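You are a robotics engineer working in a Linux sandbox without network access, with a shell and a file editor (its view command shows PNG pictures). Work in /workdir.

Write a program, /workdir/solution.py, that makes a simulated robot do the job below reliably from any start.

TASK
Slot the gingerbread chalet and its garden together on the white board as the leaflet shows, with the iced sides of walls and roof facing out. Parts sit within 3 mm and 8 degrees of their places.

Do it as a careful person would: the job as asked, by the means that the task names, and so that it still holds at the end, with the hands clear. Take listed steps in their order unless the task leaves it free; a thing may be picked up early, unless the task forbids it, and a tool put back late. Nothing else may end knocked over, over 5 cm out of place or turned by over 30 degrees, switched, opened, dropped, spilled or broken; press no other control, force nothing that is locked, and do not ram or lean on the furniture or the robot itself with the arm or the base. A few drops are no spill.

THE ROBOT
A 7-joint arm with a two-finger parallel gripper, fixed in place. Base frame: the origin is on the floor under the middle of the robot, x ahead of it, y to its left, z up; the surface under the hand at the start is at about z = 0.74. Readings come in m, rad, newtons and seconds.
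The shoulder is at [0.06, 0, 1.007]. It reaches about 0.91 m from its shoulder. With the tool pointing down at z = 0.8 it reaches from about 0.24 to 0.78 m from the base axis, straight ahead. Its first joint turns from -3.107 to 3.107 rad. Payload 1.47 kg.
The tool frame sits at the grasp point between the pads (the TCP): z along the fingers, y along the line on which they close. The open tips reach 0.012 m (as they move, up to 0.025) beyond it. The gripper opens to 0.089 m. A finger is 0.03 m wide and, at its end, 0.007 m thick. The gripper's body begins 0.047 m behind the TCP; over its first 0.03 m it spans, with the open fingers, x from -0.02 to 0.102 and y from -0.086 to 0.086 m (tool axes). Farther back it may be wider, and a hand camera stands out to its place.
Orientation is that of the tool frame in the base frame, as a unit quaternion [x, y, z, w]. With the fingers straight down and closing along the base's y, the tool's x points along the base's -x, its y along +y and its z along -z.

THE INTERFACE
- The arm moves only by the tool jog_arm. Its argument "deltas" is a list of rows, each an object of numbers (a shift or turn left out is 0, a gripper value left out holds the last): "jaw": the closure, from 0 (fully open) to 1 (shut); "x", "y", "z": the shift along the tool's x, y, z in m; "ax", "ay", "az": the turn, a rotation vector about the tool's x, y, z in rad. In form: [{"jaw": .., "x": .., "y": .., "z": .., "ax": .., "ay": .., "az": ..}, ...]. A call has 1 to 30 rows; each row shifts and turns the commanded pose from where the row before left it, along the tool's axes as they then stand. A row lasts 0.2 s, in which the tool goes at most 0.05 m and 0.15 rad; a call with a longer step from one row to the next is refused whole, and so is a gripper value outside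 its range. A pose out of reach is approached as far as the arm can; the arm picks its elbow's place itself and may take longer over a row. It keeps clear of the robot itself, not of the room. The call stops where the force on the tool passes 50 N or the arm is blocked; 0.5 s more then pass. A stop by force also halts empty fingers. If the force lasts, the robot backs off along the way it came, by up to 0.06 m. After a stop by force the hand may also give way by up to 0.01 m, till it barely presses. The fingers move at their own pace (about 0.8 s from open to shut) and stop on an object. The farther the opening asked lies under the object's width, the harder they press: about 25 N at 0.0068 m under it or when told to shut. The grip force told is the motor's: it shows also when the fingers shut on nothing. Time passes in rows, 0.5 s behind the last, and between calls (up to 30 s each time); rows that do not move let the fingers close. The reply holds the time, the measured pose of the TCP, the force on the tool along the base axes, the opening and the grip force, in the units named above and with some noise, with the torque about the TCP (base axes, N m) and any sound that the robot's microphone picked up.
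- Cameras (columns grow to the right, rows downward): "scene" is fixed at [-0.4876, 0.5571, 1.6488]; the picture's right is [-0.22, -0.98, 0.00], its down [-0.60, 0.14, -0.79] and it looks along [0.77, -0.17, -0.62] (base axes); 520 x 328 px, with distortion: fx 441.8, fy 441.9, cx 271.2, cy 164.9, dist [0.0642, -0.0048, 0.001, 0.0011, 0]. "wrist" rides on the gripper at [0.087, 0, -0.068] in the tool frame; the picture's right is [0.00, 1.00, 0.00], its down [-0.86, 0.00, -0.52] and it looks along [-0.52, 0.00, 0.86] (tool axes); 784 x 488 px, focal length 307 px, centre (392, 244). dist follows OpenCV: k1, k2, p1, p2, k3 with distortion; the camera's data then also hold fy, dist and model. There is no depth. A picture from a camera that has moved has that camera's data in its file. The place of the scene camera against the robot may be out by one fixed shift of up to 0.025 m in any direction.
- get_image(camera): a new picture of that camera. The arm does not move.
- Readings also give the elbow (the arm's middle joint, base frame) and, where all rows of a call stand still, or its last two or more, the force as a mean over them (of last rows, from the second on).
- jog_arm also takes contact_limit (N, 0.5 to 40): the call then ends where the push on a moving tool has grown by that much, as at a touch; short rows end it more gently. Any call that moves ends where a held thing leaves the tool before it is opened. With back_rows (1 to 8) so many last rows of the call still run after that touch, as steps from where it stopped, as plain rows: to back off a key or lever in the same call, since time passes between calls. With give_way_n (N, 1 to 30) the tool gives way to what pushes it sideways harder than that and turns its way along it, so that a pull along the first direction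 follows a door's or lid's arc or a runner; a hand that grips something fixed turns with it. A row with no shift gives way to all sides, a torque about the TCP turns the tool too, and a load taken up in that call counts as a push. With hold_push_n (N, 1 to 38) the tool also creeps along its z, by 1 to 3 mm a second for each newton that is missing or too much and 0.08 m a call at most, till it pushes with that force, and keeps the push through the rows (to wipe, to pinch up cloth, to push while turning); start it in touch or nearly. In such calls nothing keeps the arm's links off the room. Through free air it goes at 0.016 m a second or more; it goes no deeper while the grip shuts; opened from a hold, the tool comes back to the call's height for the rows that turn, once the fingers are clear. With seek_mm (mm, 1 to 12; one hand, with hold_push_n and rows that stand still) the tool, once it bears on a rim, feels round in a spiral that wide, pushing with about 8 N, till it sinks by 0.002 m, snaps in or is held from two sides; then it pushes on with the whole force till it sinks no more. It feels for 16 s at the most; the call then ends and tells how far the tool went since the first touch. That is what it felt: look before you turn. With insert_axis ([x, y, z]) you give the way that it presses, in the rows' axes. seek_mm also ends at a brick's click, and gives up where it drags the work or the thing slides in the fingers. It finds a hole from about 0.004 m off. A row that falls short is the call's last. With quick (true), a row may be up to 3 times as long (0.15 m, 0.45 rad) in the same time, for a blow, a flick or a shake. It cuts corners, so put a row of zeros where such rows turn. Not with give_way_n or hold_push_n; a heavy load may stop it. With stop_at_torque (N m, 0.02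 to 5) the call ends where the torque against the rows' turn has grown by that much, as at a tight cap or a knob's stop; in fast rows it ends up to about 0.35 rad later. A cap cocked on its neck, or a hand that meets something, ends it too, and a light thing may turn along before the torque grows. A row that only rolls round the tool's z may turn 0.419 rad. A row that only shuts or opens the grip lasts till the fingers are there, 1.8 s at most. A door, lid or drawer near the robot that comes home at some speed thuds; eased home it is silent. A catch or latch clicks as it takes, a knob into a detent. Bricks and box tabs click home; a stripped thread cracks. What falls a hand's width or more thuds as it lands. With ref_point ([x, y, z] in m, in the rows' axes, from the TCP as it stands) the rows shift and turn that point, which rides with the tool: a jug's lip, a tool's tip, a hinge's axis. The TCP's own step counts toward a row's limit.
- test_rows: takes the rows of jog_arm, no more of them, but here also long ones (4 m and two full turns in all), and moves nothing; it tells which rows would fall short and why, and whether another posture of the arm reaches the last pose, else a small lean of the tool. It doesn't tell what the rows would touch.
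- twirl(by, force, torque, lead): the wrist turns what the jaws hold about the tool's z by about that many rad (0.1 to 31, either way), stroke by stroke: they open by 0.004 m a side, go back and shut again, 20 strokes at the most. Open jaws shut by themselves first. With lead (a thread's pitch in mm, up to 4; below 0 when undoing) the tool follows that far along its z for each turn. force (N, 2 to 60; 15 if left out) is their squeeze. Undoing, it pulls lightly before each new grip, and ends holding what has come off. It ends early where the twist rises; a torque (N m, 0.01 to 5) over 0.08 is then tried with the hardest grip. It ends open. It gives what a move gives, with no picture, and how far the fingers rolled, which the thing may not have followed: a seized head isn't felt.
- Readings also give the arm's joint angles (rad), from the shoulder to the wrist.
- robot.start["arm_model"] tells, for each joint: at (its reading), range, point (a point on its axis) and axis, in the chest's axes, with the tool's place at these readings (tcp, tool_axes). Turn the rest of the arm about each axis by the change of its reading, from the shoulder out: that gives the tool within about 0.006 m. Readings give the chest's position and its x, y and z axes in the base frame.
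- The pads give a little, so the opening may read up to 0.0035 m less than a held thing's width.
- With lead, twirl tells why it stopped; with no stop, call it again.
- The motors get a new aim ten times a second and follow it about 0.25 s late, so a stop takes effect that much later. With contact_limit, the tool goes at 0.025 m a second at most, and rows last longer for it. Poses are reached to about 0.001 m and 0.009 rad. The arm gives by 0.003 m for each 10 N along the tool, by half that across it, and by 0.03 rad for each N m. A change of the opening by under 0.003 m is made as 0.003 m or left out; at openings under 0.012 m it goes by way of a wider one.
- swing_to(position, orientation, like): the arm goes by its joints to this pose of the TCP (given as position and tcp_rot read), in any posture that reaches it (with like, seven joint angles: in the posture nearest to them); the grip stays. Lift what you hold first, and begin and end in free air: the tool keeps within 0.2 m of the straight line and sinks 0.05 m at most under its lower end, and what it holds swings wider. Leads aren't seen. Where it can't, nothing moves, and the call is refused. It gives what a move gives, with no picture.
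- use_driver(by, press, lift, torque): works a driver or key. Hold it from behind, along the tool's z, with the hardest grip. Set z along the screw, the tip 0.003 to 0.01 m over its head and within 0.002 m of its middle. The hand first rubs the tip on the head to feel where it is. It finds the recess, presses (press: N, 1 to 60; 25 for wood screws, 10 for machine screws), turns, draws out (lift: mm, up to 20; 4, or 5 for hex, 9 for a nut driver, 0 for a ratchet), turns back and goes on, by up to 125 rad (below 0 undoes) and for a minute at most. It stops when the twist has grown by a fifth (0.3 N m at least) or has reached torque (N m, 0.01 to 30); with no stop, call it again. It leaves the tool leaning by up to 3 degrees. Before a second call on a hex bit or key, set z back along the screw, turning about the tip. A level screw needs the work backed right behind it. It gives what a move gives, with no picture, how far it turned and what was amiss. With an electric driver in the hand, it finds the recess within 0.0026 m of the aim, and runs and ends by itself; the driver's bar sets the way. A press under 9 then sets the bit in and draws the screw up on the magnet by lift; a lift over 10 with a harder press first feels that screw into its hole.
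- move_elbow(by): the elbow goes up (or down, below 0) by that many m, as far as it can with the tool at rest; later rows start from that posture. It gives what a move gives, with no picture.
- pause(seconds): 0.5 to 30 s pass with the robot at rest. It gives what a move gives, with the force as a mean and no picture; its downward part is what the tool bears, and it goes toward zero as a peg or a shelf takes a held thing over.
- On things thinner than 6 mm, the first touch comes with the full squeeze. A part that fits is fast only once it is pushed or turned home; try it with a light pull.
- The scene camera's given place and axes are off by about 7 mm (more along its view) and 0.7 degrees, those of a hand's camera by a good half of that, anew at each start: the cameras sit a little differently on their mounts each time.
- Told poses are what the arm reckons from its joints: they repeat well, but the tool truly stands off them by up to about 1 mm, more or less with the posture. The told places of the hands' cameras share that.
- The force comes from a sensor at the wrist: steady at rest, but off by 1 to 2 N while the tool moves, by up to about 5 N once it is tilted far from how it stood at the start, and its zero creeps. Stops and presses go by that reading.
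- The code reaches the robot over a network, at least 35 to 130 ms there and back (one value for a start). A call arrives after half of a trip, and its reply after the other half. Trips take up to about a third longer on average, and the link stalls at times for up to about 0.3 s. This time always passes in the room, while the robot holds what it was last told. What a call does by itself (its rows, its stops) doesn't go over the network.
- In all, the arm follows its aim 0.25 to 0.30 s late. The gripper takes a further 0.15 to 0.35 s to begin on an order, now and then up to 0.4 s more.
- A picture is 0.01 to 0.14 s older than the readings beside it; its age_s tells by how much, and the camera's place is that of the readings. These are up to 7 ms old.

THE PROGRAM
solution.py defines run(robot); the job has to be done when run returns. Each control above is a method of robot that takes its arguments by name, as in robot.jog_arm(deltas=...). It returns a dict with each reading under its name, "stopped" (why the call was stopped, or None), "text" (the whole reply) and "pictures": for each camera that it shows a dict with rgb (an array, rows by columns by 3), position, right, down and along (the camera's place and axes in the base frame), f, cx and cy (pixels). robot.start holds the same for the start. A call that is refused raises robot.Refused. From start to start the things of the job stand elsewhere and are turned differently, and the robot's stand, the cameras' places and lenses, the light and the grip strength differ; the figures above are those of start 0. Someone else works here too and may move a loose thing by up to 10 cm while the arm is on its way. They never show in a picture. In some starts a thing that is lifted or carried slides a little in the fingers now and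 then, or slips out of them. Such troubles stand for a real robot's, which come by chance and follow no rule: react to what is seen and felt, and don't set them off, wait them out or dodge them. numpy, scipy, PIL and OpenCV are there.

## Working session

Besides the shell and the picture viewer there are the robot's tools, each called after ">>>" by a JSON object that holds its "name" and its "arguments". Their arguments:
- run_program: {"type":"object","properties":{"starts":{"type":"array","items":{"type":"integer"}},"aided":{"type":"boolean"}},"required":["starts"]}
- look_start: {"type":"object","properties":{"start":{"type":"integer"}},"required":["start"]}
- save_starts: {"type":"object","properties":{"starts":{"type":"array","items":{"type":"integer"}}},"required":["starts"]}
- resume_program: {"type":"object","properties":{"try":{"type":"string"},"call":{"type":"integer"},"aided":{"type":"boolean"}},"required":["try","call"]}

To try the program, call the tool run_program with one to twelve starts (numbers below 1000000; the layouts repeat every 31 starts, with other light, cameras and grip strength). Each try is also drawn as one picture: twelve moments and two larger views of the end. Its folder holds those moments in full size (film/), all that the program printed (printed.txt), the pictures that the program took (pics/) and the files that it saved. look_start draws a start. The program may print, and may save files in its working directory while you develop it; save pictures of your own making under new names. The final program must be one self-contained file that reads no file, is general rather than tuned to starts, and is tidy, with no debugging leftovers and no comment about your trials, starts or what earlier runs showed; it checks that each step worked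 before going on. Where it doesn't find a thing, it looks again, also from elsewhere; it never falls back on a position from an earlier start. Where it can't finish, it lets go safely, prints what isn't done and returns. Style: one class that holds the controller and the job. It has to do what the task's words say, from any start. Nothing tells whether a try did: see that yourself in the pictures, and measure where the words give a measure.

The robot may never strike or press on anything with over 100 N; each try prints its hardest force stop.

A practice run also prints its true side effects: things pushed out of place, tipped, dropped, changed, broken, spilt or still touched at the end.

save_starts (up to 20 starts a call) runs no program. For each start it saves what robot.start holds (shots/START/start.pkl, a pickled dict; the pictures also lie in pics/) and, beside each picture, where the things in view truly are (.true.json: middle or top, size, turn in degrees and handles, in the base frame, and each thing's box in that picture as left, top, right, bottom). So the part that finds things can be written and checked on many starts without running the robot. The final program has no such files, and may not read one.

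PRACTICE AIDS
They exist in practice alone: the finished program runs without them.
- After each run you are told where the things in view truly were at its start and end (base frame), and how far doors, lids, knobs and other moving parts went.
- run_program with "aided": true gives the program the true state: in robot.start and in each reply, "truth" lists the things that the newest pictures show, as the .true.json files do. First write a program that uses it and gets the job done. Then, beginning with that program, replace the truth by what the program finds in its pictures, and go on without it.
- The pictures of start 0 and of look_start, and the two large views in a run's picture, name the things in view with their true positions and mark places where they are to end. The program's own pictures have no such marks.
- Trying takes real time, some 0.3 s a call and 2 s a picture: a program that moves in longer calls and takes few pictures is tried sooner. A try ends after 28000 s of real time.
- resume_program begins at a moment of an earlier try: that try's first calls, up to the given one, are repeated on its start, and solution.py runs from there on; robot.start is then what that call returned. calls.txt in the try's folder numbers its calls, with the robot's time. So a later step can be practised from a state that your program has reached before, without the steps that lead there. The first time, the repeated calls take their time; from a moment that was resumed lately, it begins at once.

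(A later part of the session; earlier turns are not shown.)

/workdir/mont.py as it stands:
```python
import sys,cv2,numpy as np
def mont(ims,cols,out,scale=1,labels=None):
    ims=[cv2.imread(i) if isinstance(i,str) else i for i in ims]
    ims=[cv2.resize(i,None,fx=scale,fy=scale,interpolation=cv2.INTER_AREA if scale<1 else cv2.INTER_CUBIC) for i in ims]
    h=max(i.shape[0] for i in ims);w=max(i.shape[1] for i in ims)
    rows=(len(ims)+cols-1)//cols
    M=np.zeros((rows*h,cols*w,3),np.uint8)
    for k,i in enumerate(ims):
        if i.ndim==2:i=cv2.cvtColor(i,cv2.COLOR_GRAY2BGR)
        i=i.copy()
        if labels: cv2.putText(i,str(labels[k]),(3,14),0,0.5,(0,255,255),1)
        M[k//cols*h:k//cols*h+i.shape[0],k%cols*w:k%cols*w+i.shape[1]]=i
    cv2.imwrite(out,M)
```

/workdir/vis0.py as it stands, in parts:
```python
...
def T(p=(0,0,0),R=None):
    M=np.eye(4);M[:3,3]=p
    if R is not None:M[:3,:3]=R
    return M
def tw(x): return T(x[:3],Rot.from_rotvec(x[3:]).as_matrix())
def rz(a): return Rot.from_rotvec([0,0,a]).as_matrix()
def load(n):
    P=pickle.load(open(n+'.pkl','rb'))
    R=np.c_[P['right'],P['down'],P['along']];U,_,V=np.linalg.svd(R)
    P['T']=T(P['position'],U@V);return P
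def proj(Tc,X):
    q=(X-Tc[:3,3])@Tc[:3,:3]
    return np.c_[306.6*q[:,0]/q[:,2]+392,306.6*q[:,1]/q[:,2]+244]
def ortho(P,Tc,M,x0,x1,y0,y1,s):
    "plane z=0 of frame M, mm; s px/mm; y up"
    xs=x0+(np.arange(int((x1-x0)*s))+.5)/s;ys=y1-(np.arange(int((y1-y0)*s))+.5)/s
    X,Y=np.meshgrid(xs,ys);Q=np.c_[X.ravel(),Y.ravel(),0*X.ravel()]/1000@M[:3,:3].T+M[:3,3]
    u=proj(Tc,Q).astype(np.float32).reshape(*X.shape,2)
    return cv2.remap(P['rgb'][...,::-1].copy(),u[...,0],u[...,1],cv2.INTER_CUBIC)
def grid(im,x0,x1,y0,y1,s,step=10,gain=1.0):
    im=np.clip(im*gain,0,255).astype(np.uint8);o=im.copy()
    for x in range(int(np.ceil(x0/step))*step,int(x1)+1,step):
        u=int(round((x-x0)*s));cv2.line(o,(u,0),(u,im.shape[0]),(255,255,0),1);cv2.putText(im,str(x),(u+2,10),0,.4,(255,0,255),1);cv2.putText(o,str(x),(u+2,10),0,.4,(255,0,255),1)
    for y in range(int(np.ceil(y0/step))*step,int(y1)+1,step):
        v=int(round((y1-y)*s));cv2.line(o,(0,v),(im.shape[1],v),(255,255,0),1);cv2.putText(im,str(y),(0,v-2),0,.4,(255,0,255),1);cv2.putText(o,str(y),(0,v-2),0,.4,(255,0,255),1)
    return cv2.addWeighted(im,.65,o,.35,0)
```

>>> {"name": "run_program", "arguments": {"starts": [1,21,29], "aided": true}}

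```text
start 1: the program ran to its end; ended at 31 s after 17 calls; force stops 0; side effects: ginger chimney broken; ginger toadstool broken; picture: runs/010_start1/film.png
truly, at the start (base frame, m): gingerbread board middle [0.45, -0.08, 0.748], turned -89.0 degrees; gingerbread side wall middle [0.325, 0.159, 0.783], turned -86.0 degrees; gingerbread gable middle [0.415, 0.165, 0.798], turned -86.0 degrees; gingerbread side wall middle [0.37, 0.162, 0.783], turned -86.0 degrees; gingerbread gable middle [0.46, 0.168, 0.798], turned -86.0 degrees; gingerbread roof plank middle [0.292, -0.408, 0.744], turned 167.0 degrees; gingerbread roof plank middle [0.363, -0.336, 0.744], turned -7.0 degrees; gingerbread roof plank middle [0.29, -0.249, 0.744], turned 11.0 degrees; gingerbread roof plank middle [0.437, -0.331, 0.744], turned -166.0 degrees; sugar ridge beam middle [0.567, -0.311, 0.746], turned -2.0 degrees; red-dotted fir half middle [0.613, 0.134, 0.789], turned -89.0 degrees; white-dotted fir half middle [0.614, 0.064, 0.784], turned -89.0 degrees; red-dotted fir half middle [0.615, -0.006, 0.789], turned -89.0 degrees; white-dotted fir half middle [0.616, -0.076, 0.784], turned -89.0 degrees; gingerbread chimney middle [0.545, 0.115, 0.759], turned 111.0 degrees; marzipan toadstool middle [0.297, -0.169, 0.759], turned -85.0 degrees
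truly, at the end (base frame, m): gingerbread board middle [0.45, -0.08, 0.748], turned -89.0 degrees; gingerbread side wall middle [0.325, 0.159, 0.783], turned -86.0 degrees; gingerbread gable middle [0.415, 0.165, 0.798], turned -86.0 degrees; gingerbread side wall middle [0.37, 0.162, 0.783], turned -86.0 degrees; gingerbread gable middle [0.46, 0.168, 0.798], turned -86.0 degrees; gingerbread roof plank middle [0.292, -0.408, 0.744], turned 167.0 degrees; gingerbread roof plank middle [0.363, -0.336, 0.744], turned -7.0 degrees; gingerbread roof plank middle [0.29, -0.249, 0.744], turned 11.0 degrees; gingerbread roof plank middle [0.437, -0.331, 0.744], turned -166.0 degrees; sugar ridge beam middle [0.567, -0.311, 0.746], turned -2.0 degrees; red-dotted fir half middle [0.613, 0.134, 0.789], turned -89.0 degrees; white-dotted fir half middle [0.614, 0.064, 0.784], turned -89.0 degrees; red-dotted fir half middle [0.615, -0.006, 0.789], turned -89.0 degrees; white-dotted fir half middle [0.616, -0.076, 0.784], turned -89.0 degrees; gingerbread chimney middle [0.545, 0.115, 0.759], turned 111.0 degrees; marzipan toadstool middle [0.297, -0.169, 0.759], turned -84.0 degrees
gingerbread chimney 0.0153 28.0 [-0.2, 0.1, -0.1]
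0.0144 27.3
[]
marzipan toadstool 0.0209 27.9 [-0.4, 0.2, 0.0]
0.0204 27.6
[]

start 21: the program ran to its end; ended at 45 s after 27 calls; force stops 0; side effects: none; picture: runs/010_start21/film.png
truly, at the start (base frame, m): gingerbread board middle [0.386, -0.082, 0.748], turned -99.0 degrees; gingerbread side wall middle [0.329, 0.186, 0.783], turned -89.0 degrees; gingerbread gable middle [0.419, 0.187, 0.798], turned -89.0 degrees; gingerbread side wall middle [0.374, 0.187, 0.783], turned -89.0 degrees; gingerbread gable middle [0.464, 0.188, 0.798], turned -89.0 degrees; gingerbread roof plank middle [0.296, -0.309, 0.744], turned -1.0 degrees; gingerbread roof plank middle [0.353, -0.338, 0.744], turned -173.0 degrees; gingerbread roof plank middle [0.434, -0.335, 0.744], turned -3.0 degrees; gingerbread roof plank middle [0.534, -0.311, 0.744], turned 7.0 degrees; sugar ridge beam middle [0.714, -0.362, 0.746], turned 166.0 degrees; red-dotted fir half middle [0.555, 0.172, 0.789], turned -83.0 degrees; white-dotted fir half middle [0.564, 0.103, 0.784], turned -83.0 degrees; red-dotted fir half middle [0.573, 0.033, 0.789], turned -83.0 degrees; white-dotted fir half middle [0.581, -0.036, 0.784], turned -83.0 degrees; gingerbread chimney middle [0.626, -0.258, 0.759], turned 148.0 degrees; marzipan toadstool middle [0.654, 0.056, 0.759], turned 10.0 degrees
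truly, at the end (base frame, m): gingerbread board middle [0.386, -0.082, 0.748], turned -99.0 degrees; gingerbread side wall middle [0.329, 0.186, 0.783], turned -89.0 degrees; gingerbread gable middle [0.419, 0.187, 0.798], turned -89.0 degrees; gingerbread side wall middle [0.374, 0.187, 0.783], turned -89.0 degrees; gingerbread gable middle [0.464, 0.188, 0.798], turned -89.0 degrees; gingerbread roof plank middle [0.296, -0.309, 0.744], turned -1.0 degrees; gingerbread roof plank middle [0.353, -0.338, 0.744], turned -173.0 degrees; gingerbread roof plank middle [0.434, -0.335, 0.744], turned -3.0 degrees; gingerbread roof plank middle [0.534, -0.311, 0.744], turned 7.0 degrees; sugar ridge beam middle [0.714, -0.362, 0.746], turned 166.0 degrees; red-dotted fir half middle [0.555, 0.172, 0.789], turned -83.0 degrees; white-dotted fir half middle [0.564, 0.103, 0.784], turned -83.0 degrees; red-dotted fir half middle [0.573, 0.033, 0.789], turned -83.0 degrees; white-dotted fir half middle [0.581, -0.036, 0.784], turned -83.0 degrees; gingerbread chimney middle [0.626, -0.257, 0.759], turned 148.0 degrees; marzipan toadstool middle [0.654, 0.056, 0.76], turned 10.0 degrees
gingerbread chimney 0.023 0.0233 0.3 [0.0, 0.2, 0.0]
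gingerbread chimney 0.02 0.0204 0.8 [-0.1, 0.2, -0.1]
gingerbread chimney 0.017 0.0199 7.9 [-0.1, 0.3, -0.1]
0.0199 7.6
[]
marzipan toadstool 0.028 0.0281 0.0 [-0.1, 0.1, 0.0]
marzipan toadstool 0.025 0.0257 0.7 [0.0, 0.1, 0.1]
marzipan toadstool 0.022 0.0247 6.4 [-0.1, 0.0, 0.2]
0.0247 6.5
[]

start 29: the program ran to its end; ended at 39 s after 27 calls; force stops 0; side effects: none; picture: runs/010_start29/film.png
truly, at the start (base frame, m): gingerbread board middle [0.447, 0.077, 0.748], turned -89.0 degrees; gingerbread side wall middle [0.349, 0.305, 0.783], turned -86.0 degrees; gingerbread gable middle [0.439, 0.312, 0.798], turned -86.0 degrees; gingerbread side wall middle [0.394, 0.308, 0.783], turned -86.0 degrees; gingerbread gable middle [0.484, 0.315, 0.798], turned -86.0 degrees; gingerbread roof plank middle [0.313, -0.179, 0.744], turned 178.0 degrees; gingerbread roof plank middle [0.293, -0.003, 0.744], turned 176.0 degrees; gingerbread roof plank middle [0.637, -0.195, 0.744], turned -10.0 degrees; gingerbread roof plank middle [0.425, -0.132, 0.744], turned 131.0 degrees; sugar ridge beam middle [0.537, -0.157, 0.746], turned 4.0 degrees; red-dotted fir half middle [0.597, 0.305, 0.789], turned -90.0 degrees; white-dotted fir half middle [0.597, 0.235, 0.784], turned -90.0 degrees; red-dotted fir half middle [0.597, 0.165, 0.789], turned -90.0 degrees; white-dotted fir half middle [0.597, 0.095, 0.784], turned -90.0 degrees; gingerbread chimney middle [0.658, -0.071, 0.759], turned -103.0 degrees; marzipan toadstool middle [0.657, 0.16, 0.759], turned -117.0 degrees
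truly, at the end (base frame, m): gingerbread board middle [0.447, 0.077, 0.748], turned -89.0 degrees; gingerbread side wall middle [0.349, 0.305, 0.783], turned -86.0 degrees; gingerbread gable middle [0.439, 0.312, 0.798], turned -86.0 degrees; gingerbread side wall middle [0.394, 0.308, 0.783], turned -86.0 degrees; gingerbread gable middle [0.484, 0.315, 0.798], turned -86.0 degrees; gingerbread roof plank middle [0.313, -0.179, 0.744], turned 178.0 degrees; gingerbread roof plank middle [0.293, -0.003, 0.744], turned 176.0 degrees; gingerbread roof plank middle [0.637, -0.195, 0.744], turned -10.0 degrees; gingerbread roof plank middle [0.425, -0.132, 0.744], turned 131.0 degrees; sugar ridge beam middle [0.537, -0.157, 0.746], turned 4.0 degrees; red-dotted fir half middle [0.597, 0.305, 0.789], turned -90.0 degrees; white-dotted fir half middle [0.597, 0.235, 0.784], turned -90.0 degrees; red-dotted fir half middle [0.597, 0.166, 0.789], turned -90.0 degrees; white-dotted fir half middle [0.597, 0.095, 0.784], turned -90.0 degrees; gingerbread chimney middle [0.658, -0.071, 0.759], turned -103.0 degrees; marzipan toadstool middle [0.659, 0.16, 0.76], turned -111.0 degrees
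gingerbread chimney 0.023 0.0232 0.0 [0.0, 0.2, 0.0]
gingerbread chimney 0.02 0.0204 1.0 [0.0, 0.1, 0.0]
gingerbread chimney 0.017 0.0196 8.1 [0.0, 0.2, 0.0]
0.0196 8.1
[]
marzipan toadstool 0.028 0.0284 0.1 [-0.1, 0.2, 0.1]
marzipan toadstool 0.025 0.0256 0.0 [0.0, 0.1, 0.2]
marzipan toadstool 0.022 0.0248 6.1 [-0.1, 0.1, 0.3]
0.0248 6.9
[]
```

```bash
cd /workdir
cat > cal0.py <<'E'
from vis0 import *
def sample_edges(segs,step=0.003):
    P=[];D=[]
    for a,b in segs:
        a=np.array(a,float)/1000;b=np.array(b,float)/1000;L=np.linalg.norm(b-a);n=max(1,int(L/step))
        for t in (np.arange(n)+.5)/n: P.append(a+t*(b-a));D.append((b-a)/L)
    return np.array(P),np.array(D)
def find(P,Tc,X,D,w,sign=None):
    im=P.setdefault('g',cv2.GaussianBlur(P['rgb'].astype(np.float32).mean(2),(0,0),0.6))
    u=proj(Tc,X);t=proj(Tc,X+1e-4*D)-u;t/=np.linalg.norm(t,axis=1)[:,None];n=np.c_[-t[:,1],t[:,0]]
    s=np.arange(-w,w+.01,.5)
    q=(u[:,None]+s[None,:,None]*n[:,None]).astype(np.float32)
    pr=cv2.remap(im,q[...,0],q[...,1],cv2.INTER_CUBIC)
    g=(pr[:,2:]-pr[:,:-2])*sign
    k=np.clip(g.argmax(1),1,g.shape[1]-2);i=np.arange(len(k))
    a,b,c=g[i,k-1],g[i,k],g[i,k+1]
    off=s[k+1]+0.25*(a-c)/np.minimum(a-2*b+c,-1e-6)
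    ok=(b>10)&(b>=a)&(b>=c)&(u[:,0]>8)&(u[:,0]<776)&(u[:,1]>8)&(u[:,1]<480)&(pr.min(1)>8)&~((u[:,1]>310)&((abs(abs(u[:,0]-382)-190)<90+(u[:,1]-310)*.3)))
    return u+off[:,None]*n,n,ok
def ring(p): return [((*p[i],0),(*p[(i+1)%len(p)],0)) for i in range(len(p))]
if __name__=='__main__':
    Ps=[load(f'runs/009_start1/cal{k}') for k in range(11)]
    segs=[((-115,-100,0),(115,-100,0)),((130,-85,0),(130,85,0)),((115,100,0),(-115,100,0)),((-130,85,0),(-130,-85,0))]
    X,D=sample_edges(segs)
    B0=T([.45,-.08,.756],rz(np.radians(-89)))
    x=np.zeros(12)
    for w in (16,10,5,3,3):
        obs=[]
        for P in Ps:
            M=np.linalg.inv(B0@tw(x[6:]))@P['T']@tw(x[:6])
            u,n,ok=find(P,M,X,D,w,-1);obs.append((u[ok],n[ok],X[ok]))
        def res(x):
            return [((proj(np.linalg.inv(B0@tw(x[6:]))@P['T']@tw(x[:6]),Xo)-u)*n).sum(1) for P,(u,n,Xo) in zip(Ps,obs)]
        x=least_squares(lambda x:np.concatenate(res(x)),x,loss='cauchy',f_scale=w/6,x_scale=1e-3).x
        print(np.round(x*1000,2),[(len(r),round(float(np.median(abs(r))),2)) for r in res(x)])
    np.save('x1.npy',x)
    B=B0@tw(x[6:]);np.save('B1.npy',B)
    for P,(u,n,Xo) in zip(Ps,obs):
        f=lambda y:((proj(np.linalg.inv(B)@T(y[:3])@P['T']@tw(x[:6])@tw(np.r_[0,0,0,y[3:]]),Xo)-u)*n).sum(1)
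        y=least_squares(lambda y:np.r_[f(y),y[:3]*300,y[3:]*300],np.zeros(6),loss='cauchy',f_scale=.4,x_scale=1e-3).x
        print(np.round(y*1000,2),np.median(abs(f(y))).round(3))
E
python3 cal0.py
```

```text
[ 4.33 -2.83  1.41  2.7   0.43 -9.88 -0.4   0.52 -0.02 -0.11 -2.82  1.77] [(193, 0.22), (222, 0.22), (244, 0.28), (165, 0.26), (203, 0.09), (236, 0.36), (222, 0.11), (194, 0.34), (86, 0.47), (74, 0.12), (93, 0.12)]
[ 4.31 -2.9   1.43  2.36  0.62 -8.15 -0.34  0.6  -0.14 -2.22 -2.11 -0.06] [(190, 0.21), (220, 0.19), (237, 0.27), (160, 0.21), (199, 0.12), (236, 0.39), (218, 0.17), (190, 0.32), (90, 0.59), (121, 0.29), (126, 0.15)]
[ 4.32 -2.91  1.43  2.32  0.59 -8.24 -0.34  0.61 -0.12 -2.49 -1.98  0.05] [(190, 0.22), (220, 0.18), (237, 0.27), (161, 0.18), (199, 0.11), (236, 0.39), (219, 0.17), (190, 0.32), (90, 0.7), (121, 0.31), (126, 0.15)]
[ 4.35 -2.93  1.43  2.21  0.48 -8.51 -0.35  0.62 -0.1  -2.72 -1.89  0.31] [(190, 0.21), (220, 0.21), (237, 0.25), (164, 0.15), (199, 0.1), (236, 0.37), (219, 0.17), (190, 0.33), (90, 0.79), (121, 0.34), (126, 0.15)]
[ 4.35 -2.92  1.42  2.22  0.49 -8.55 -0.35  0.62 -0.09 -2.68 -1.88  0.34] [(190, 0.22), (220, 0.2), (237, 0.25), (163, 0.16), (199, 0.1), (236, 0.37), (219, 0.17), (190, 0.32), (90, 0.83), (121, 0.34), (126, 0.15)]
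[ 1.11  0.37 -0.09  0.94  3.37  0.52] 0.1
[-0.15 -0.29 -0.18 -0.99  0.33 -0.6 ] 0.087
[ 0.31  0.45 -0.42  0.44  1.59  0.62] 0.062
[ 0.21 -0.03 -0.62 -1.93 -0.86 -0.43] 0.065
[ 0.13 -0.06 -0.07 -0.75 -0.19 -0.26] 0.079
[-0.12  0.14 -0.71 -0.47 -0.01  0.61] 0.081
[ 0.23  0.22 -0.11 -1.31 -1.28 -0.72] 0.09
[ 0.66  0.15  0.06 -0.41 -1.34  0.27] 0.08
[-0.09 -0.    0.32  0.48 -0.04  0.12] 0.095
[ 0.2  -0.01  0.31  0.79 -1.03 -0.48] 0.099
[ 0.16  0.13 -0.03 -0.12 -0.53  0.6 ] 0.08
```

```bash
cd /workdir; cat > meas.py <<'E'
from cal0 import *
from mont import mont
x=np.load('x1.npy');B=np.load('B1.npy')
segs=[((-115,-100,0),(115,-100,0)),((130,-85,0),(130,85,0)),((115,100,0),(-115,100,0)),((-130,85,0),(-130,-85,0))]
X,D=sample_edges(segs)
def cam(n):
    P=load('runs/'+n);C=P['T']@tw(x[:6]);y=np.zeros(6)
    for w in (4,2.5):
        M=lambda y:np.linalg.inv(B)@T(y[:3])@C@tw(np.r_[0,0,0,y[3:]])
        u,nn,ok=find(P,M(y),X,D,w,-1)
        if ok.sum()<20: break
        f=lambda y:((proj(M(y),X[ok])-u[ok])*nn[ok]).sum(1)
        y=least_squares(lambda y:np.r_[f(y),y[:3]*1000,y[3:]*1000],y,loss='cauchy',f_scale=.4,x_scale=1e-3).x
    return P,T(y[:3])@C@tw(np.r_[0,0,0,y[3:]])
def O(n,c,yaw,box,s=8,gain=1.2):
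    P,C=cam(n);return grid(ortho(P,C,T(c,rz(np.radians(yaw))),*box,s),*box,s,10,gain)
if __name__=='__main__':
    a=O('008_start1/flat0',[.526,-.013,.7635],-88,(-65,65,-40,40),10)
    b=O('008_start1/flat1',[.484,-.145,.7635],-87,(-65,65,-50,50),10)
    cv2.imwrite('v/a.png',np.vstack([a,b]))
E
python3 meas.py
```

```text
(no output)
```

View /workdir/v/a.png

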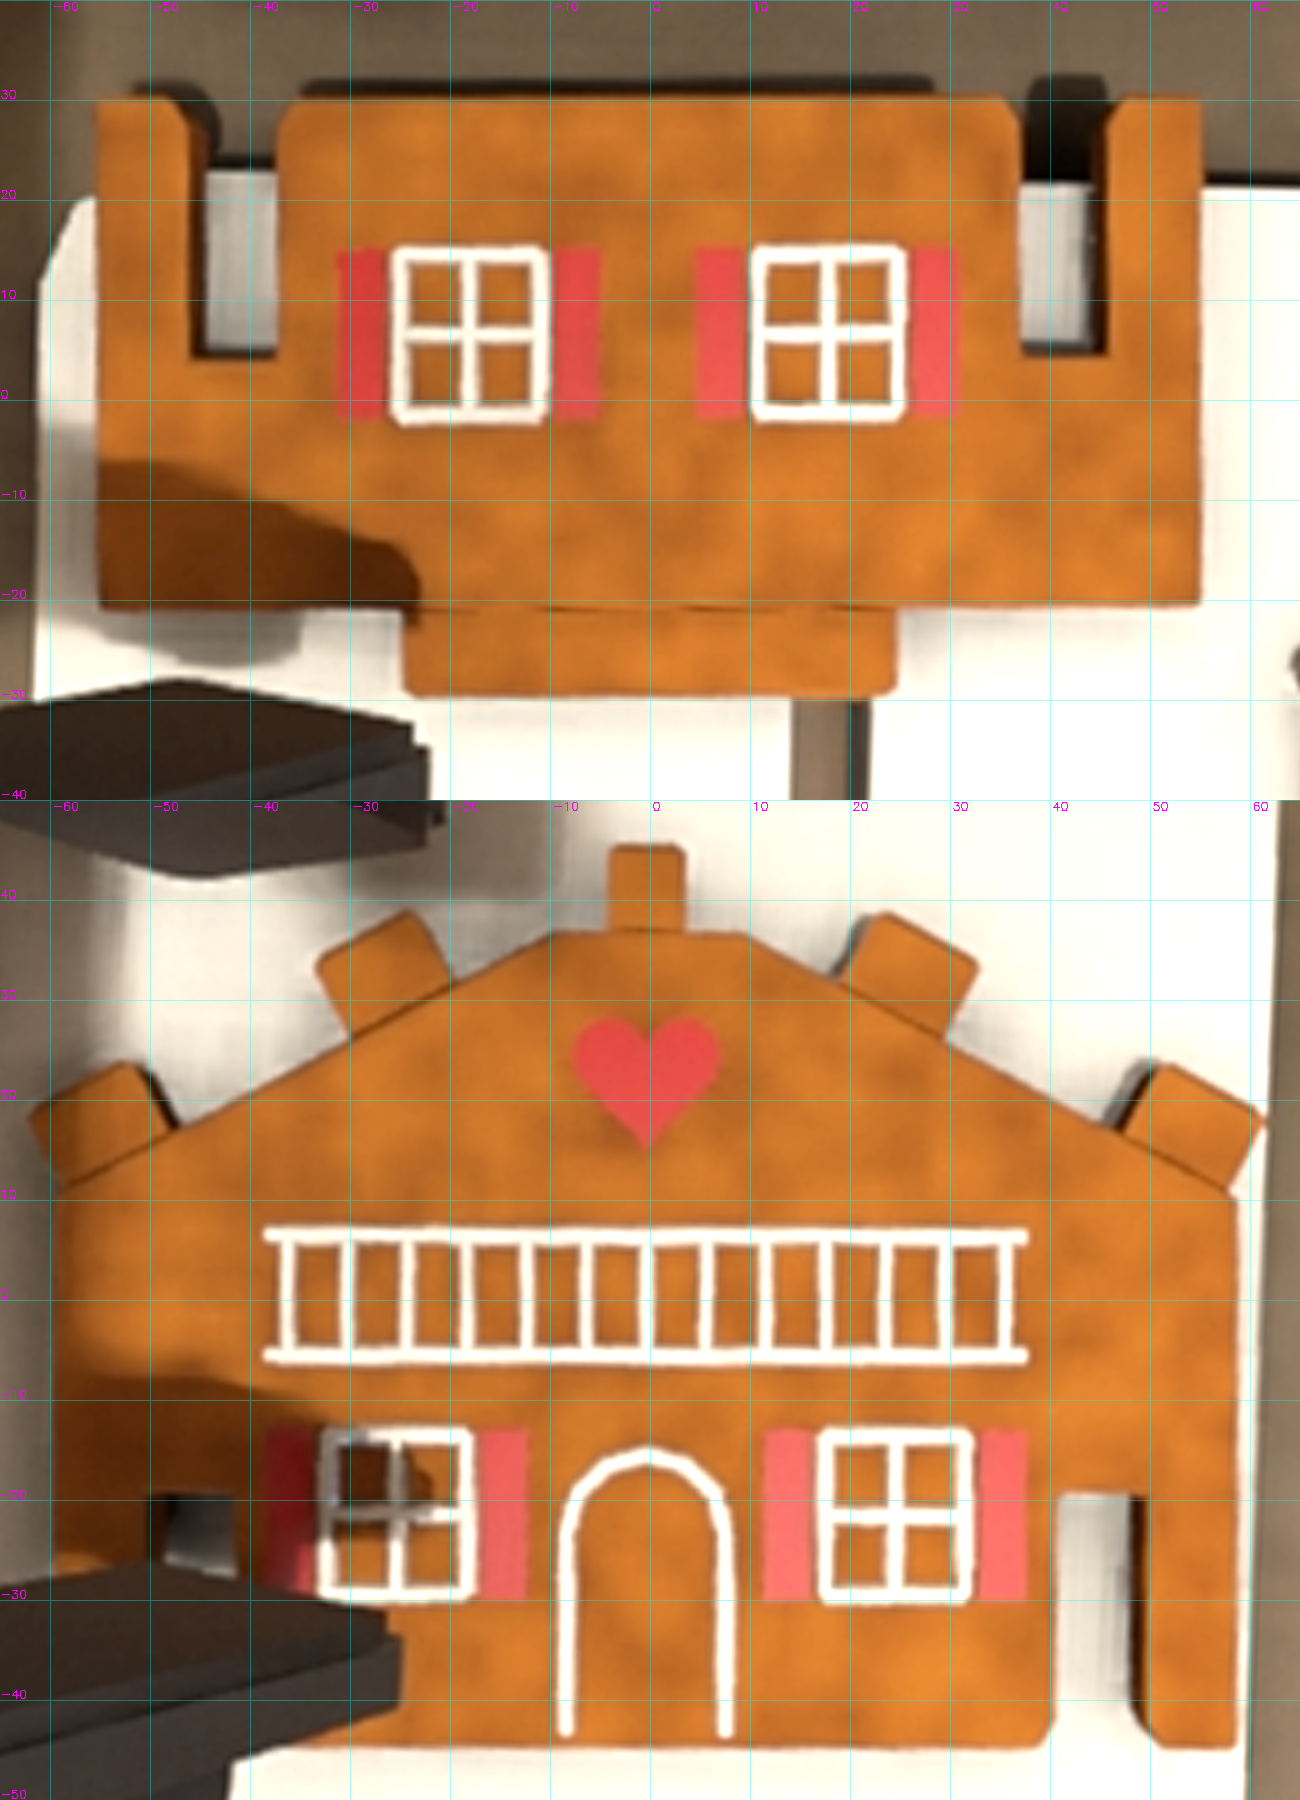

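```bash
cd /workdir; cat > m2.py <<'E'
from meas import *
def OB(n,box,s=8,z=0):
    P,C=cam(n);return grid(ortho(P,C,B@T([0,0,z]),*box,s),*box,s,5,1.0)
r='009_start1/'
a=[OB(r+'cal8',(-55,-35,-5,55),10),OB(r+'cal8',(35,55,-5,55),10),OB(r+'cal9',(80,135,-105,-45),10),OB(r+'cal9',(25,50,-105,-45),10),OB(r+'cal10',(-110,-80,-105,-45),10)]
top=np.hstack(a)
b=O(r+'part11',[.363,-.336,.748],83,(-75,75,-20,20),10,1.0)
c=O(r+'part13',[.567,-.311,.753],88,(-75,75,-15,15),10,1.0)
cv2.imwrite('v/a.png',np.vstack([top,b,c]))
a=O(r+'flat0',[.469,.002,.762],-89,(-30,30,-40,40),9,1.2)
b=O(r+'flat1',[.464,-.09,.762],-85,(-30,30,-40,40),9,1.2)
c=O(r+'flat2',[.476,-.135,.765],-97,(-20,20,-22,18),9,1.)
d=O(r+'flat2',[.424,-.184,.765],-89,(-20,20,-20,20),9,1.)
cv2.imwrite('v/b.png',np.hstack([a,b,np.vstack([c,d])]))
E
python3 m2.py
```

```text
(no output)
```

View /workdir/v/a.png

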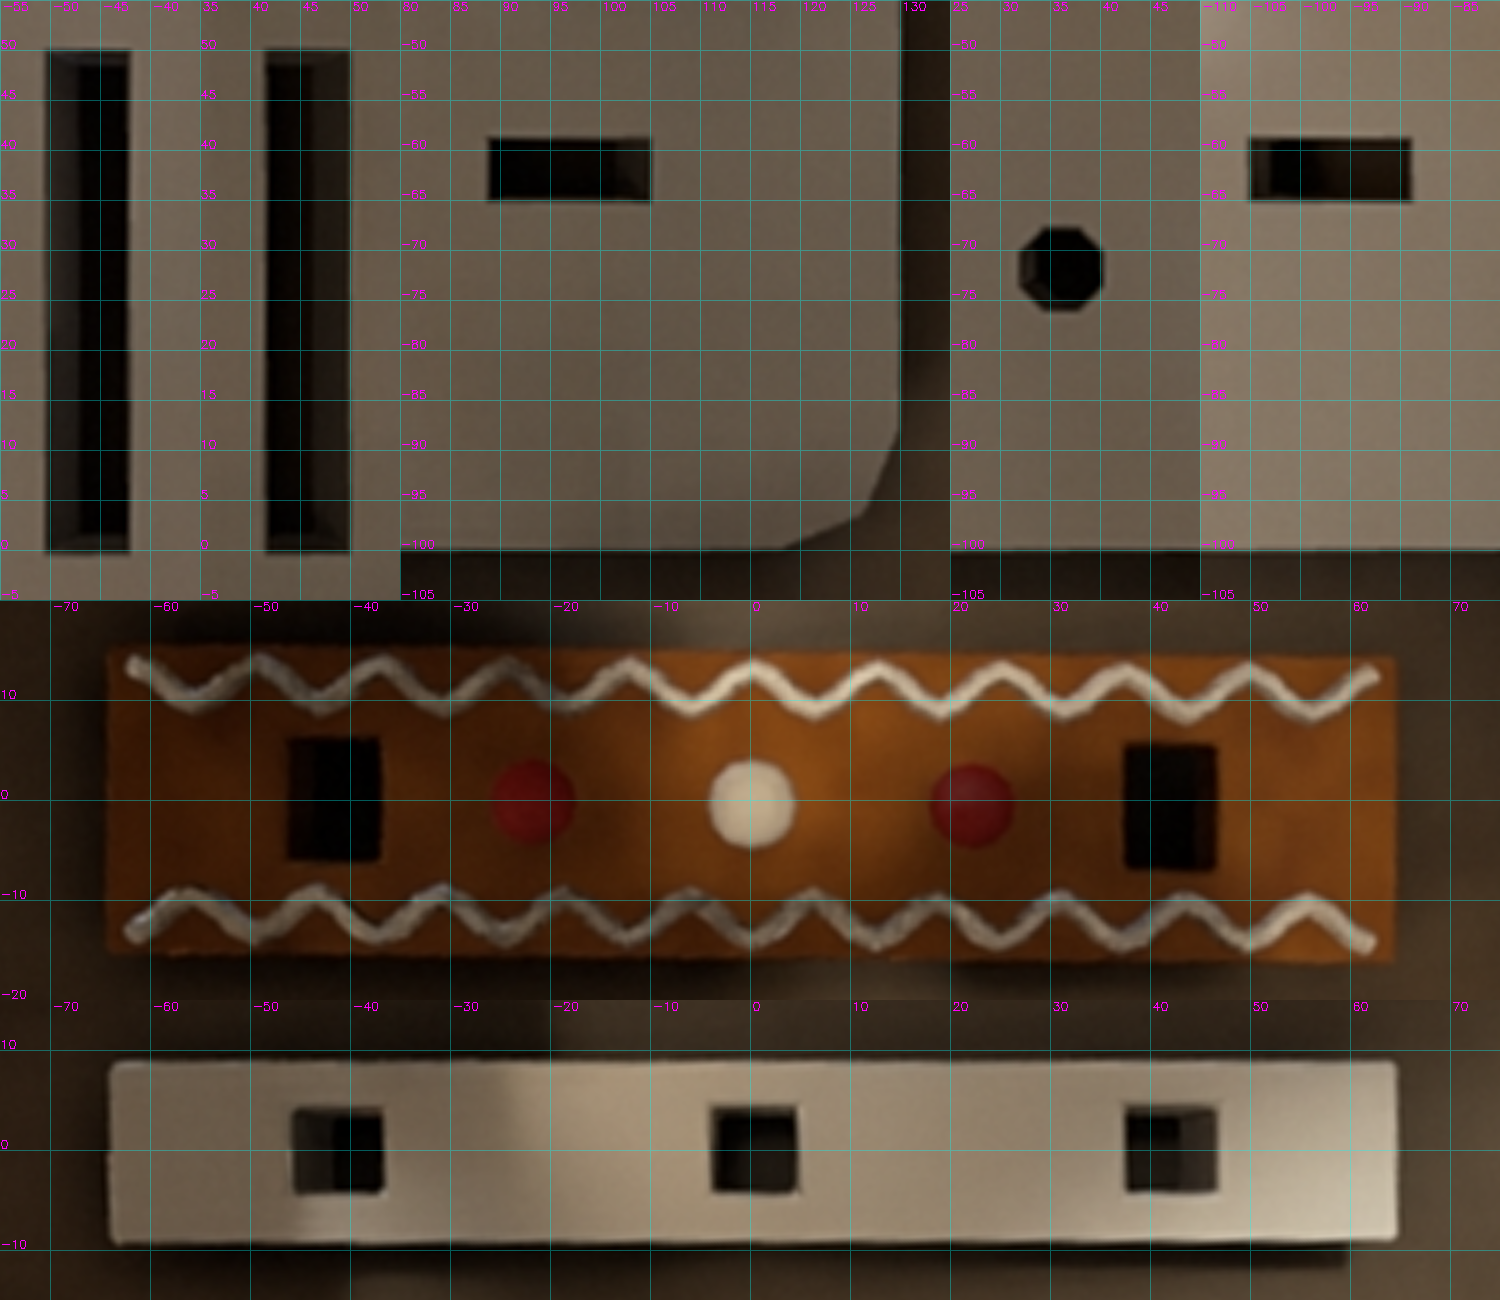

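View /workdir/v/b.png

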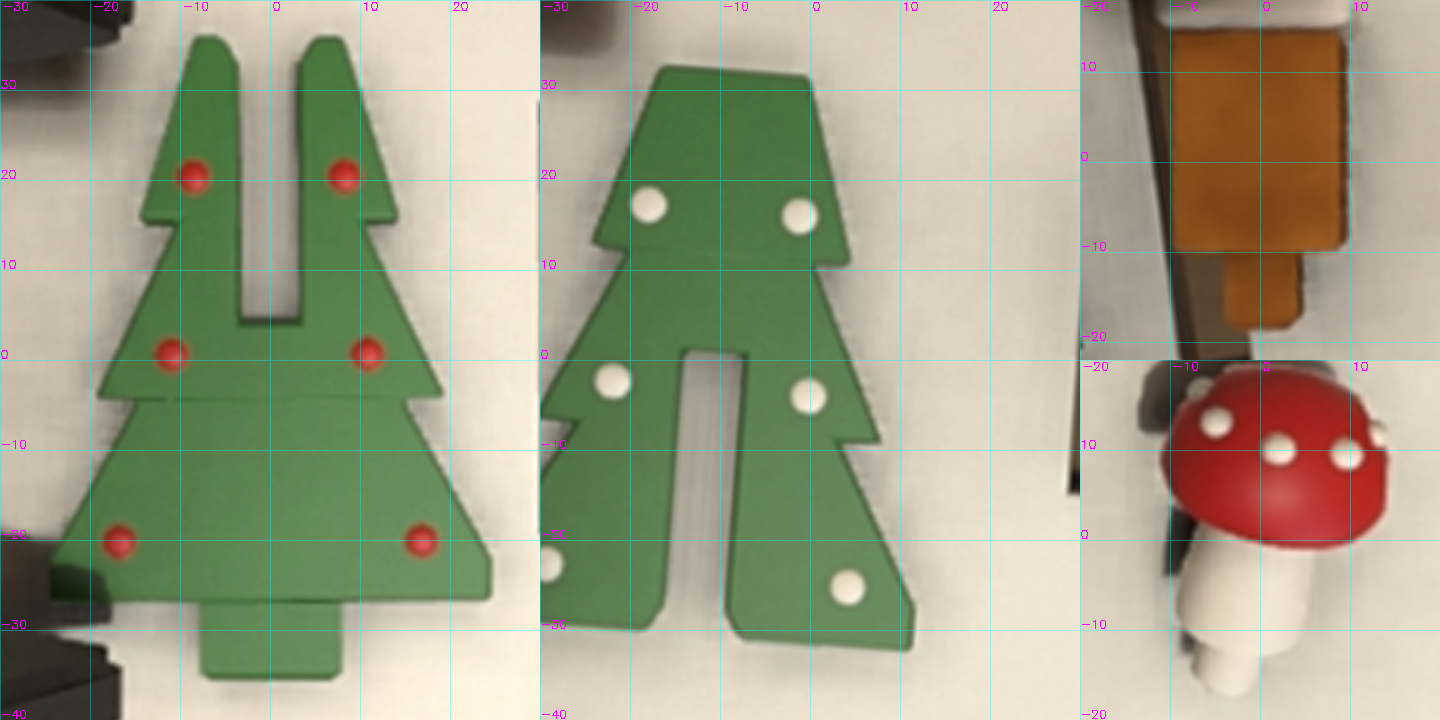

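```bash
cd /workdir
mkdir -p src; cat > src/00_geom.py <<'E'
"""Builds the gingerbread chalet and its garden on the white board.

Every part is known by its shape.  The wrist camera is calibrated on the board; parts are found by
colour and measured by fitting their edges.  Before each insertion the held part and the house are
measured in one picture.  Lengths are in metres, except in the drawings of the parts (millimetres).
"""
import itertools
from types import SimpleNamespace as Record

import cv2
import numpy as np
from scipy.spatial.transform import Rotation

MM = 1e-3
PI = np.pi
UP = np.array([0.0, 0.0, 1.0])


def rot(*vector):
    return Rotation.from_rotvec(np.ravel(vector)).as_matrix()


def rotvec(R):
    return Rotation.from_matrix(R[:3, :3]).as_rotvec()


def pose(p=(0, 0, 0), R=None):
    M = np.eye(4)
    M[:3, 3] = p
    if R is not None:
        M[:3, :3] = R
    return M


def twist(x):
    return pose(x[:3], rot(x[3:]))


def untwist(M):
    return np.r_[M[:3, 3], rotvec(M)]


def inv(M):
    return pose(-M[:3, :3].T @ M[:3, 3], M[:3, :3].T)


def apply(M, points):
    return np.asarray(points) @ M[:3, :3].T + M[:3, 3]


def shifted(M, shift):
    return pose(M[:3, 3] + shift, M[:3, :3])


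def norm(v):
    return np.linalg.norm(v, axis=-1)


def unit(v):
    return v / np.maximum(norm(v), 1e-12)[..., None]


def wrap(angle):
    return (angle + PI) % (2 * PI) - PI


def downward(heading):
    """Tool axes with the fingers down and the camera looking toward the heading."""
    return rot(0, 0, heading) @ np.diag([-1.0, 1.0, -1.0])


def rect(cx, cy, w, h):
    return [(cx - w / 2, cy - h / 2), (cx + w / 2, cy - h / 2), (cx + w / 2, cy + h / 2), (cx - w / 2, cy + h / 2)]


def octagon(cx, cy, across):
    r = across / 2 / np.cos(PI / 8)
    return [(cx + r * np.cos(a), cy + r * np.sin(a)) for a in (np.arange(8) + 0.5) * PI / 4]


def mirrored(half):
    """A counter-clockwise outline from its right half, given from the bottom up."""
    return list(half) + [(-x, y) for x, y in reversed(half)]


def inside(points, a, b):
    """Even-odd test of 2-D points against the closed rings made of the segments a-b."""
    x, y = points[:, :1], points[:, 1:2]
    straddle = (a[:, 1] > y) != (b[:, 1] > y)
    rise = np.where(b[:, 1] == a[:, 1], 1.0, b[:, 1] - a[:, 1])
    return (straddle & (x < a[:, 0] + (y - a[:, 1]) * (b[:, 0] - a[:, 0]) / rise)).sum(1) % 2 == 1


def prism(outline, lo, hi, colour, holes=(), upright=False):
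    """An outline in x-y drawn out along z, or an upright one in x-z drawn out along y."""
    rings = [np.array(outline) * MM] + [np.array(h)[::-1] * MM for h in holes]
    return Record(a=np.vstack(rings), b=np.vstack([np.roll(r, -1, 0) for r in rings]),
                  before=np.vstack([np.roll(r, 1, 0) for r in rings]), lo=lo * MM, hi=hi * MM, colour=colour,
                  axes=rot(PI / 2, 0, 0) if upright else np.eye(3))


def blocked(solid, eye, points):
    """Which of the points the prism hides from the eye."""
    e, p = eye @ solid.axes, points @ solid.axes
    d = e - p
    lo = np.r_[solid.a.min(0), solid.lo]
    hi = np.r_[solid.a.max(0), solid.hi]
    d = np.where(np.abs(d) < 1e-9, 1e-9, d)
    t0, t1 = (lo - p) / d, (hi - p) / d
    enter, leave = np.maximum(np.minimum(t0, t1).max(1), 0), np.minimum(np.maximum(t0, t1).min(1), 1)
    hit = enter < leave
    k = np.flatnonzero(hit)
    if len(k):
        s = p[k, :2] + (enter[k, None] + 1e-6) * d[k, :2]
        r = (leave[k] - enter[k])[:, None] * d[k, :2]
        side, q = solid.b - solid.a, solid.a[None] - s[:, None]
        den = r[:, None, 0] * side[:, 1] - r[:, None, 1] * side[:, 0]
        den = np.where(np.abs(den) < 1e-15, 1e-15, den)
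        t = (q[..., 0] * side[:, 1] - q[..., 1] * side[:, 0]) / den
        u = (q[..., 0] * r[:, None, 1] - q[..., 1] * r[:, None, 0]) / den
        hit[k] = ((t > 0) & (t < 1) & (u >= 0) & (u <= 1)).any(1) | inside(s, solid.a, solid.b)
    return hit


def prism_edges(solid, step):
    """Rows of point, direction and the normals of the two faces that meet there."""
    rows = []

    def line(p, q, n1, n2):
        length = norm(q - p)
        count = int(round(length / step + 0.1))
        for t in (np.arange(count) + 0.5) / max(count, 1):
            rows.append([p + t * (q - p), (q - p) / length, n1, n2])

    for o, a, b in zip(solid.before, solid.a, solid.b):
        out, last = (np.r_[unit(np.array([v[1], -v[0]])), 0] for v in (b - a, a - o))
        line(np.r_[a, solid.hi], np.r_[b, solid.hi], UP, out)
        line(np.r_[b, solid.lo], np.r_[a, solid.lo], -UP, out)
        if out @ last < 0.95:
            line(np.r_[a, solid.lo], np.r_[a, solid.hi], last, out)
    return np.array(rows) @ solid.axes.T


def prism_faces(solid, step):
    """Rows of point and normal, spread over the faces."""
    lo, hi = solid.a.min(0), solid.a.max(0)
    spread = [l + (h - l) * (np.arange(n) + 0.5) / n for l, h in zip(np.r_[lo, solid.lo], np.r_[hi, solid.hi])
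              for n in [max(1, int(round((h - l) / step)))]]
    grid = np.array(list(itertools.product(*spread[:2])))
    rows = [[np.r_[g, w], n] for g in grid[inside(grid, solid.a, solid.b)]
            for w, n in ((solid.hi, UP), (solid.lo, -UP))]
    for a, b in zip(solid.a, solid.b):
        count = int(round(norm(b - a) / step))
        out = np.r_[unit(np.array([b[1] - a[1], a[0] - b[0]])), 0]
        rows += [[np.r_[a + (i + 0.5) / count * (b - a), w], out] for i in range(count) for w in spread[2]]
    return np.array(rows) @ solid.axes.T


def shape(solids, step=2.0, profile=None, **facts):
    """A part made of prisms; a turned part also has a profile of (radius, height) for its outline."""
    faces = [prism_faces(s, 2 * step * MM) for s in solids]
    corners = np.vstack([np.c_[s.a, np.full(len(s.a), w)] @ s.axes.T for s in solids for w in (s.lo, s.hi)])
    return Record(solids=solids, edges=np.vstack([prism_edges(s, step * MM) for s in solids]),
                  faces=np.vstack(faces), colours=np.concatenate([[s.colour] * len(f) for s, f in zip(solids, faces)]),
                  corners=corners, middle=(corners.min(0) + corners.max(0)) / 2,
                  profile=None if profile is None else np.array(profile) * MM, **facts)


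GINGER, WHITE, GREEN, RED, WOOD = range(5)
PITCH = np.radians(28.0)
PEGS = [np.array([53.0, 59.7]), np.array([24.7, 74.8])]
HOUSE_Y, WALL_X, GABLE_Y, RIDGE_Z = 25.0, 46.0, 42.0, 83.0


def roof_peg(foot):
    down, out = np.array([np.cos(PITCH), -np.sin(PITCH)]), np.array([np.sin(PITCH), np.cos(PITCH)])
    return [tuple(foot + u * down + v * out) for u, v in ((6, 0), (6, 8), (5, 9), (-5, 9), (-6, 8), (-6, 0))]


FIR_SIDE = [(25, 0), (25, 4), (15, 23), (19.5, 23), (10.7, 43), (14.5, 43), (8.2, 64)]
TOADSTOOL = [(3, -9), (4, -8), (4, 0), (7, 0.5), (7.2, 4), (6.4, 13), (9.5, 14.2), (11.8, 16.4), (12.9, 19.5),
             (12.6, 23), (10.8, 26.2), (7.6, 28.7), (3.8, 29.8), (0, 30)]
SHAPES = dict(
    board=shape([prism(mirrored([(118, -100), (126.5, -96.5), (130, -88), (130, 88), (126.5, 96.5), (118, 100)]),
                       -16, 0, WHITE,
                       holes=[rect(s * WALL_X, HOUSE_Y, 8.5, 50.5) for s in (-1, 1)]
                       + [rect(s * 97, -62, 16.5, 6.5) for s in (-1, 1)] + [octagon(36, -72, 8.5)])], step=3.5),
    wall=shape([prism(mirrored([(24, -9), (25, -8), (25, 0), (56, 0), (56, 52), (48, 52), (46.4, 49.5), (46.4, 26),
                                (37.6, 26), (37.6, 49.5), (36, 52)]), -4, 4, GINGER, upright=True)]),
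    gable=shape([prism(mirrored([(40, 0), (41.6, 2.5), (41.6, 26), (50.4, 26), (50.4, 2.5), (52, 0), (60, 0), (60, 56)]
                                + roof_peg(PEGS[0]) + roof_peg(PEGS[1])
                                + [(9.3, RIDGE_Z), (4, RIDGE_Z), (4, 91), (3, 92)]), -4, 4, GINGER, upright=True)]),
    plank=shape([prism(rect(0, 0, 130, 30.7), 0, 8, GINGER, holes=[rect(s * GABLE_Y, 0, 9.3, 12.5) for s in (-1, 1)])]),
    beam=shape([prism(rect(0, 0, 130, 18), 0, 13, WHITE,
                      holes=[rect(s * GABLE_Y, 0, 9.3, 8.5) for s in (-1, 1)] + [rect(0, 0, 8.5, 8.5)])]),
    red_fir=shape([prism(mirrored([(7, -9), (8, -8), (8, 0)] + FIR_SIDE + [(5, 64), (3.4, 61.5), (3.4, 32)]),
                         -3, 3, GREEN, upright=True)], step=1.5),
    white_fir=shape([prism([(3.4, 32), (3.4, 2.5), (5, 0)] + mirrored(FIR_SIDE) + [(-5, 0), (-3.4, 2.5), (-3.4, 32)],
                           -3, 3, GREEN, upright=True)], step=1.5),
    chimney=shape([prism(rect(0, 0, 19.5, 19.5), 0, 25, GINGER), prism(rect(0, 0, 21, 21), 25, 29, WHITE),
                   prism(rect(0, 0, 8, 8), -9, 0, GINGER)], step=1.2),
    toadstool=shape([prism(octagon(0, 0, 7), -9, 0, WHITE), prism(octagon(0, 0, 11.5), 0, 14, WHITE),
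                     prism(octagon(0, 0, 21), 16, 25, RED), prism(octagon(0, 0, 13), 25, 28, RED)],
                    step=1.5, profile=TOADSTOOL))


def outline_of_turned(profile, eye):
    """Points, directions and normals where the sight lines graze a turned shape."""
    rows = []
    for a, b in zip(profile[:-1], profile[1:]):
        nr, nz = unit(np.array([b[1] - a[1], a[0] - b[0]]))
        count = max(2, int(norm(b - a) / (0.7 * MM)))
        for r, z in a + (np.arange(count)[:, None] + 0.5) / count * (b - a):
            c = (nr * r - nz * (eye[2] - z)) / (nr * norm(eye[:2]) + 1e-12)
            for s in (-1, 1) if abs(c) < 1 else ():
                phi = np.arctan2(eye[1], eye[0]) + s * np.arccos(c)
                out = np.array([np.cos(phi), np.sin(phi), 0])
                p, n = r * out + z * UP, nr * out + nz * UP
                rows.append([p, unit(np.cross(n, eye - p)), n])
    return np.array(rows).reshape(-1, 3, 3)
E
cat > dev.py <<'E'
import pickle,sys
exec(open('/workdir/src/00_geom.py').read())
np.set_printoptions(precision=2,suppress=True,linewidth=170)
def overlay(P,C,bodies,s=2,gain=1.3):
    im=cv2.resize(np.clip(P['rgb'][...,::-1]*gain,0,255).astype(np.uint8),None,fx=s,fy=s,interpolation=cv2.INTER_CUBIC)
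    for sh,M in bodies:
        eye=apply(inv(M),C[:3,3])
        if sh.profile is not None:
            E=outline_of_turned(sh.profile,eye);pts=E[:,0];o=pts+E[:,2]*1e-4
        else: pts=sh.edges[:,0];o=pts+(sh.edges[:,2]+sh.edges[:,3])*1e-4
        ok=np.ones(len(pts),bool)
        for sh2,M2 in bodies:
            for so in sh2.solids: ok&=~blocked(so,apply(inv(M2),C[:3,3]),apply(inv(M2)@M,o))
        q=apply(inv(C)@M,pts[ok]);u=306.6*q[:,:2]/q[:,2:]+[392,244]
        for a in u: cv2.circle(im,tuple(np.round(((a+.5)*s-.5)*16).astype(int)),14,(255,255,0),-1,cv2.LINE_AA,4)
    return im
E
cat > m3.py <<'E'
from meas import cam,B
from mont import mont
from dev import *
S=SHAPES
ims=[]
P,C=cam('009_start1/part15');im=overlay(P,C,[(S['toadstool'],pose([.297,-.169,.749]))],6);ims.append(im[200*6:320*6,330*6:450*6])
P,C=cam('005_start1/fir1');im=overlay(P,C,[(S['chimney'],pose([.545,.115,.749],rot(0,0,np.radians(111))))],6);ims.append(im[20*6:140*6,370*6:490*6])
mont(ims,2,'v/a.png')
E
python3 m3.py
```

```text
(no output)
```

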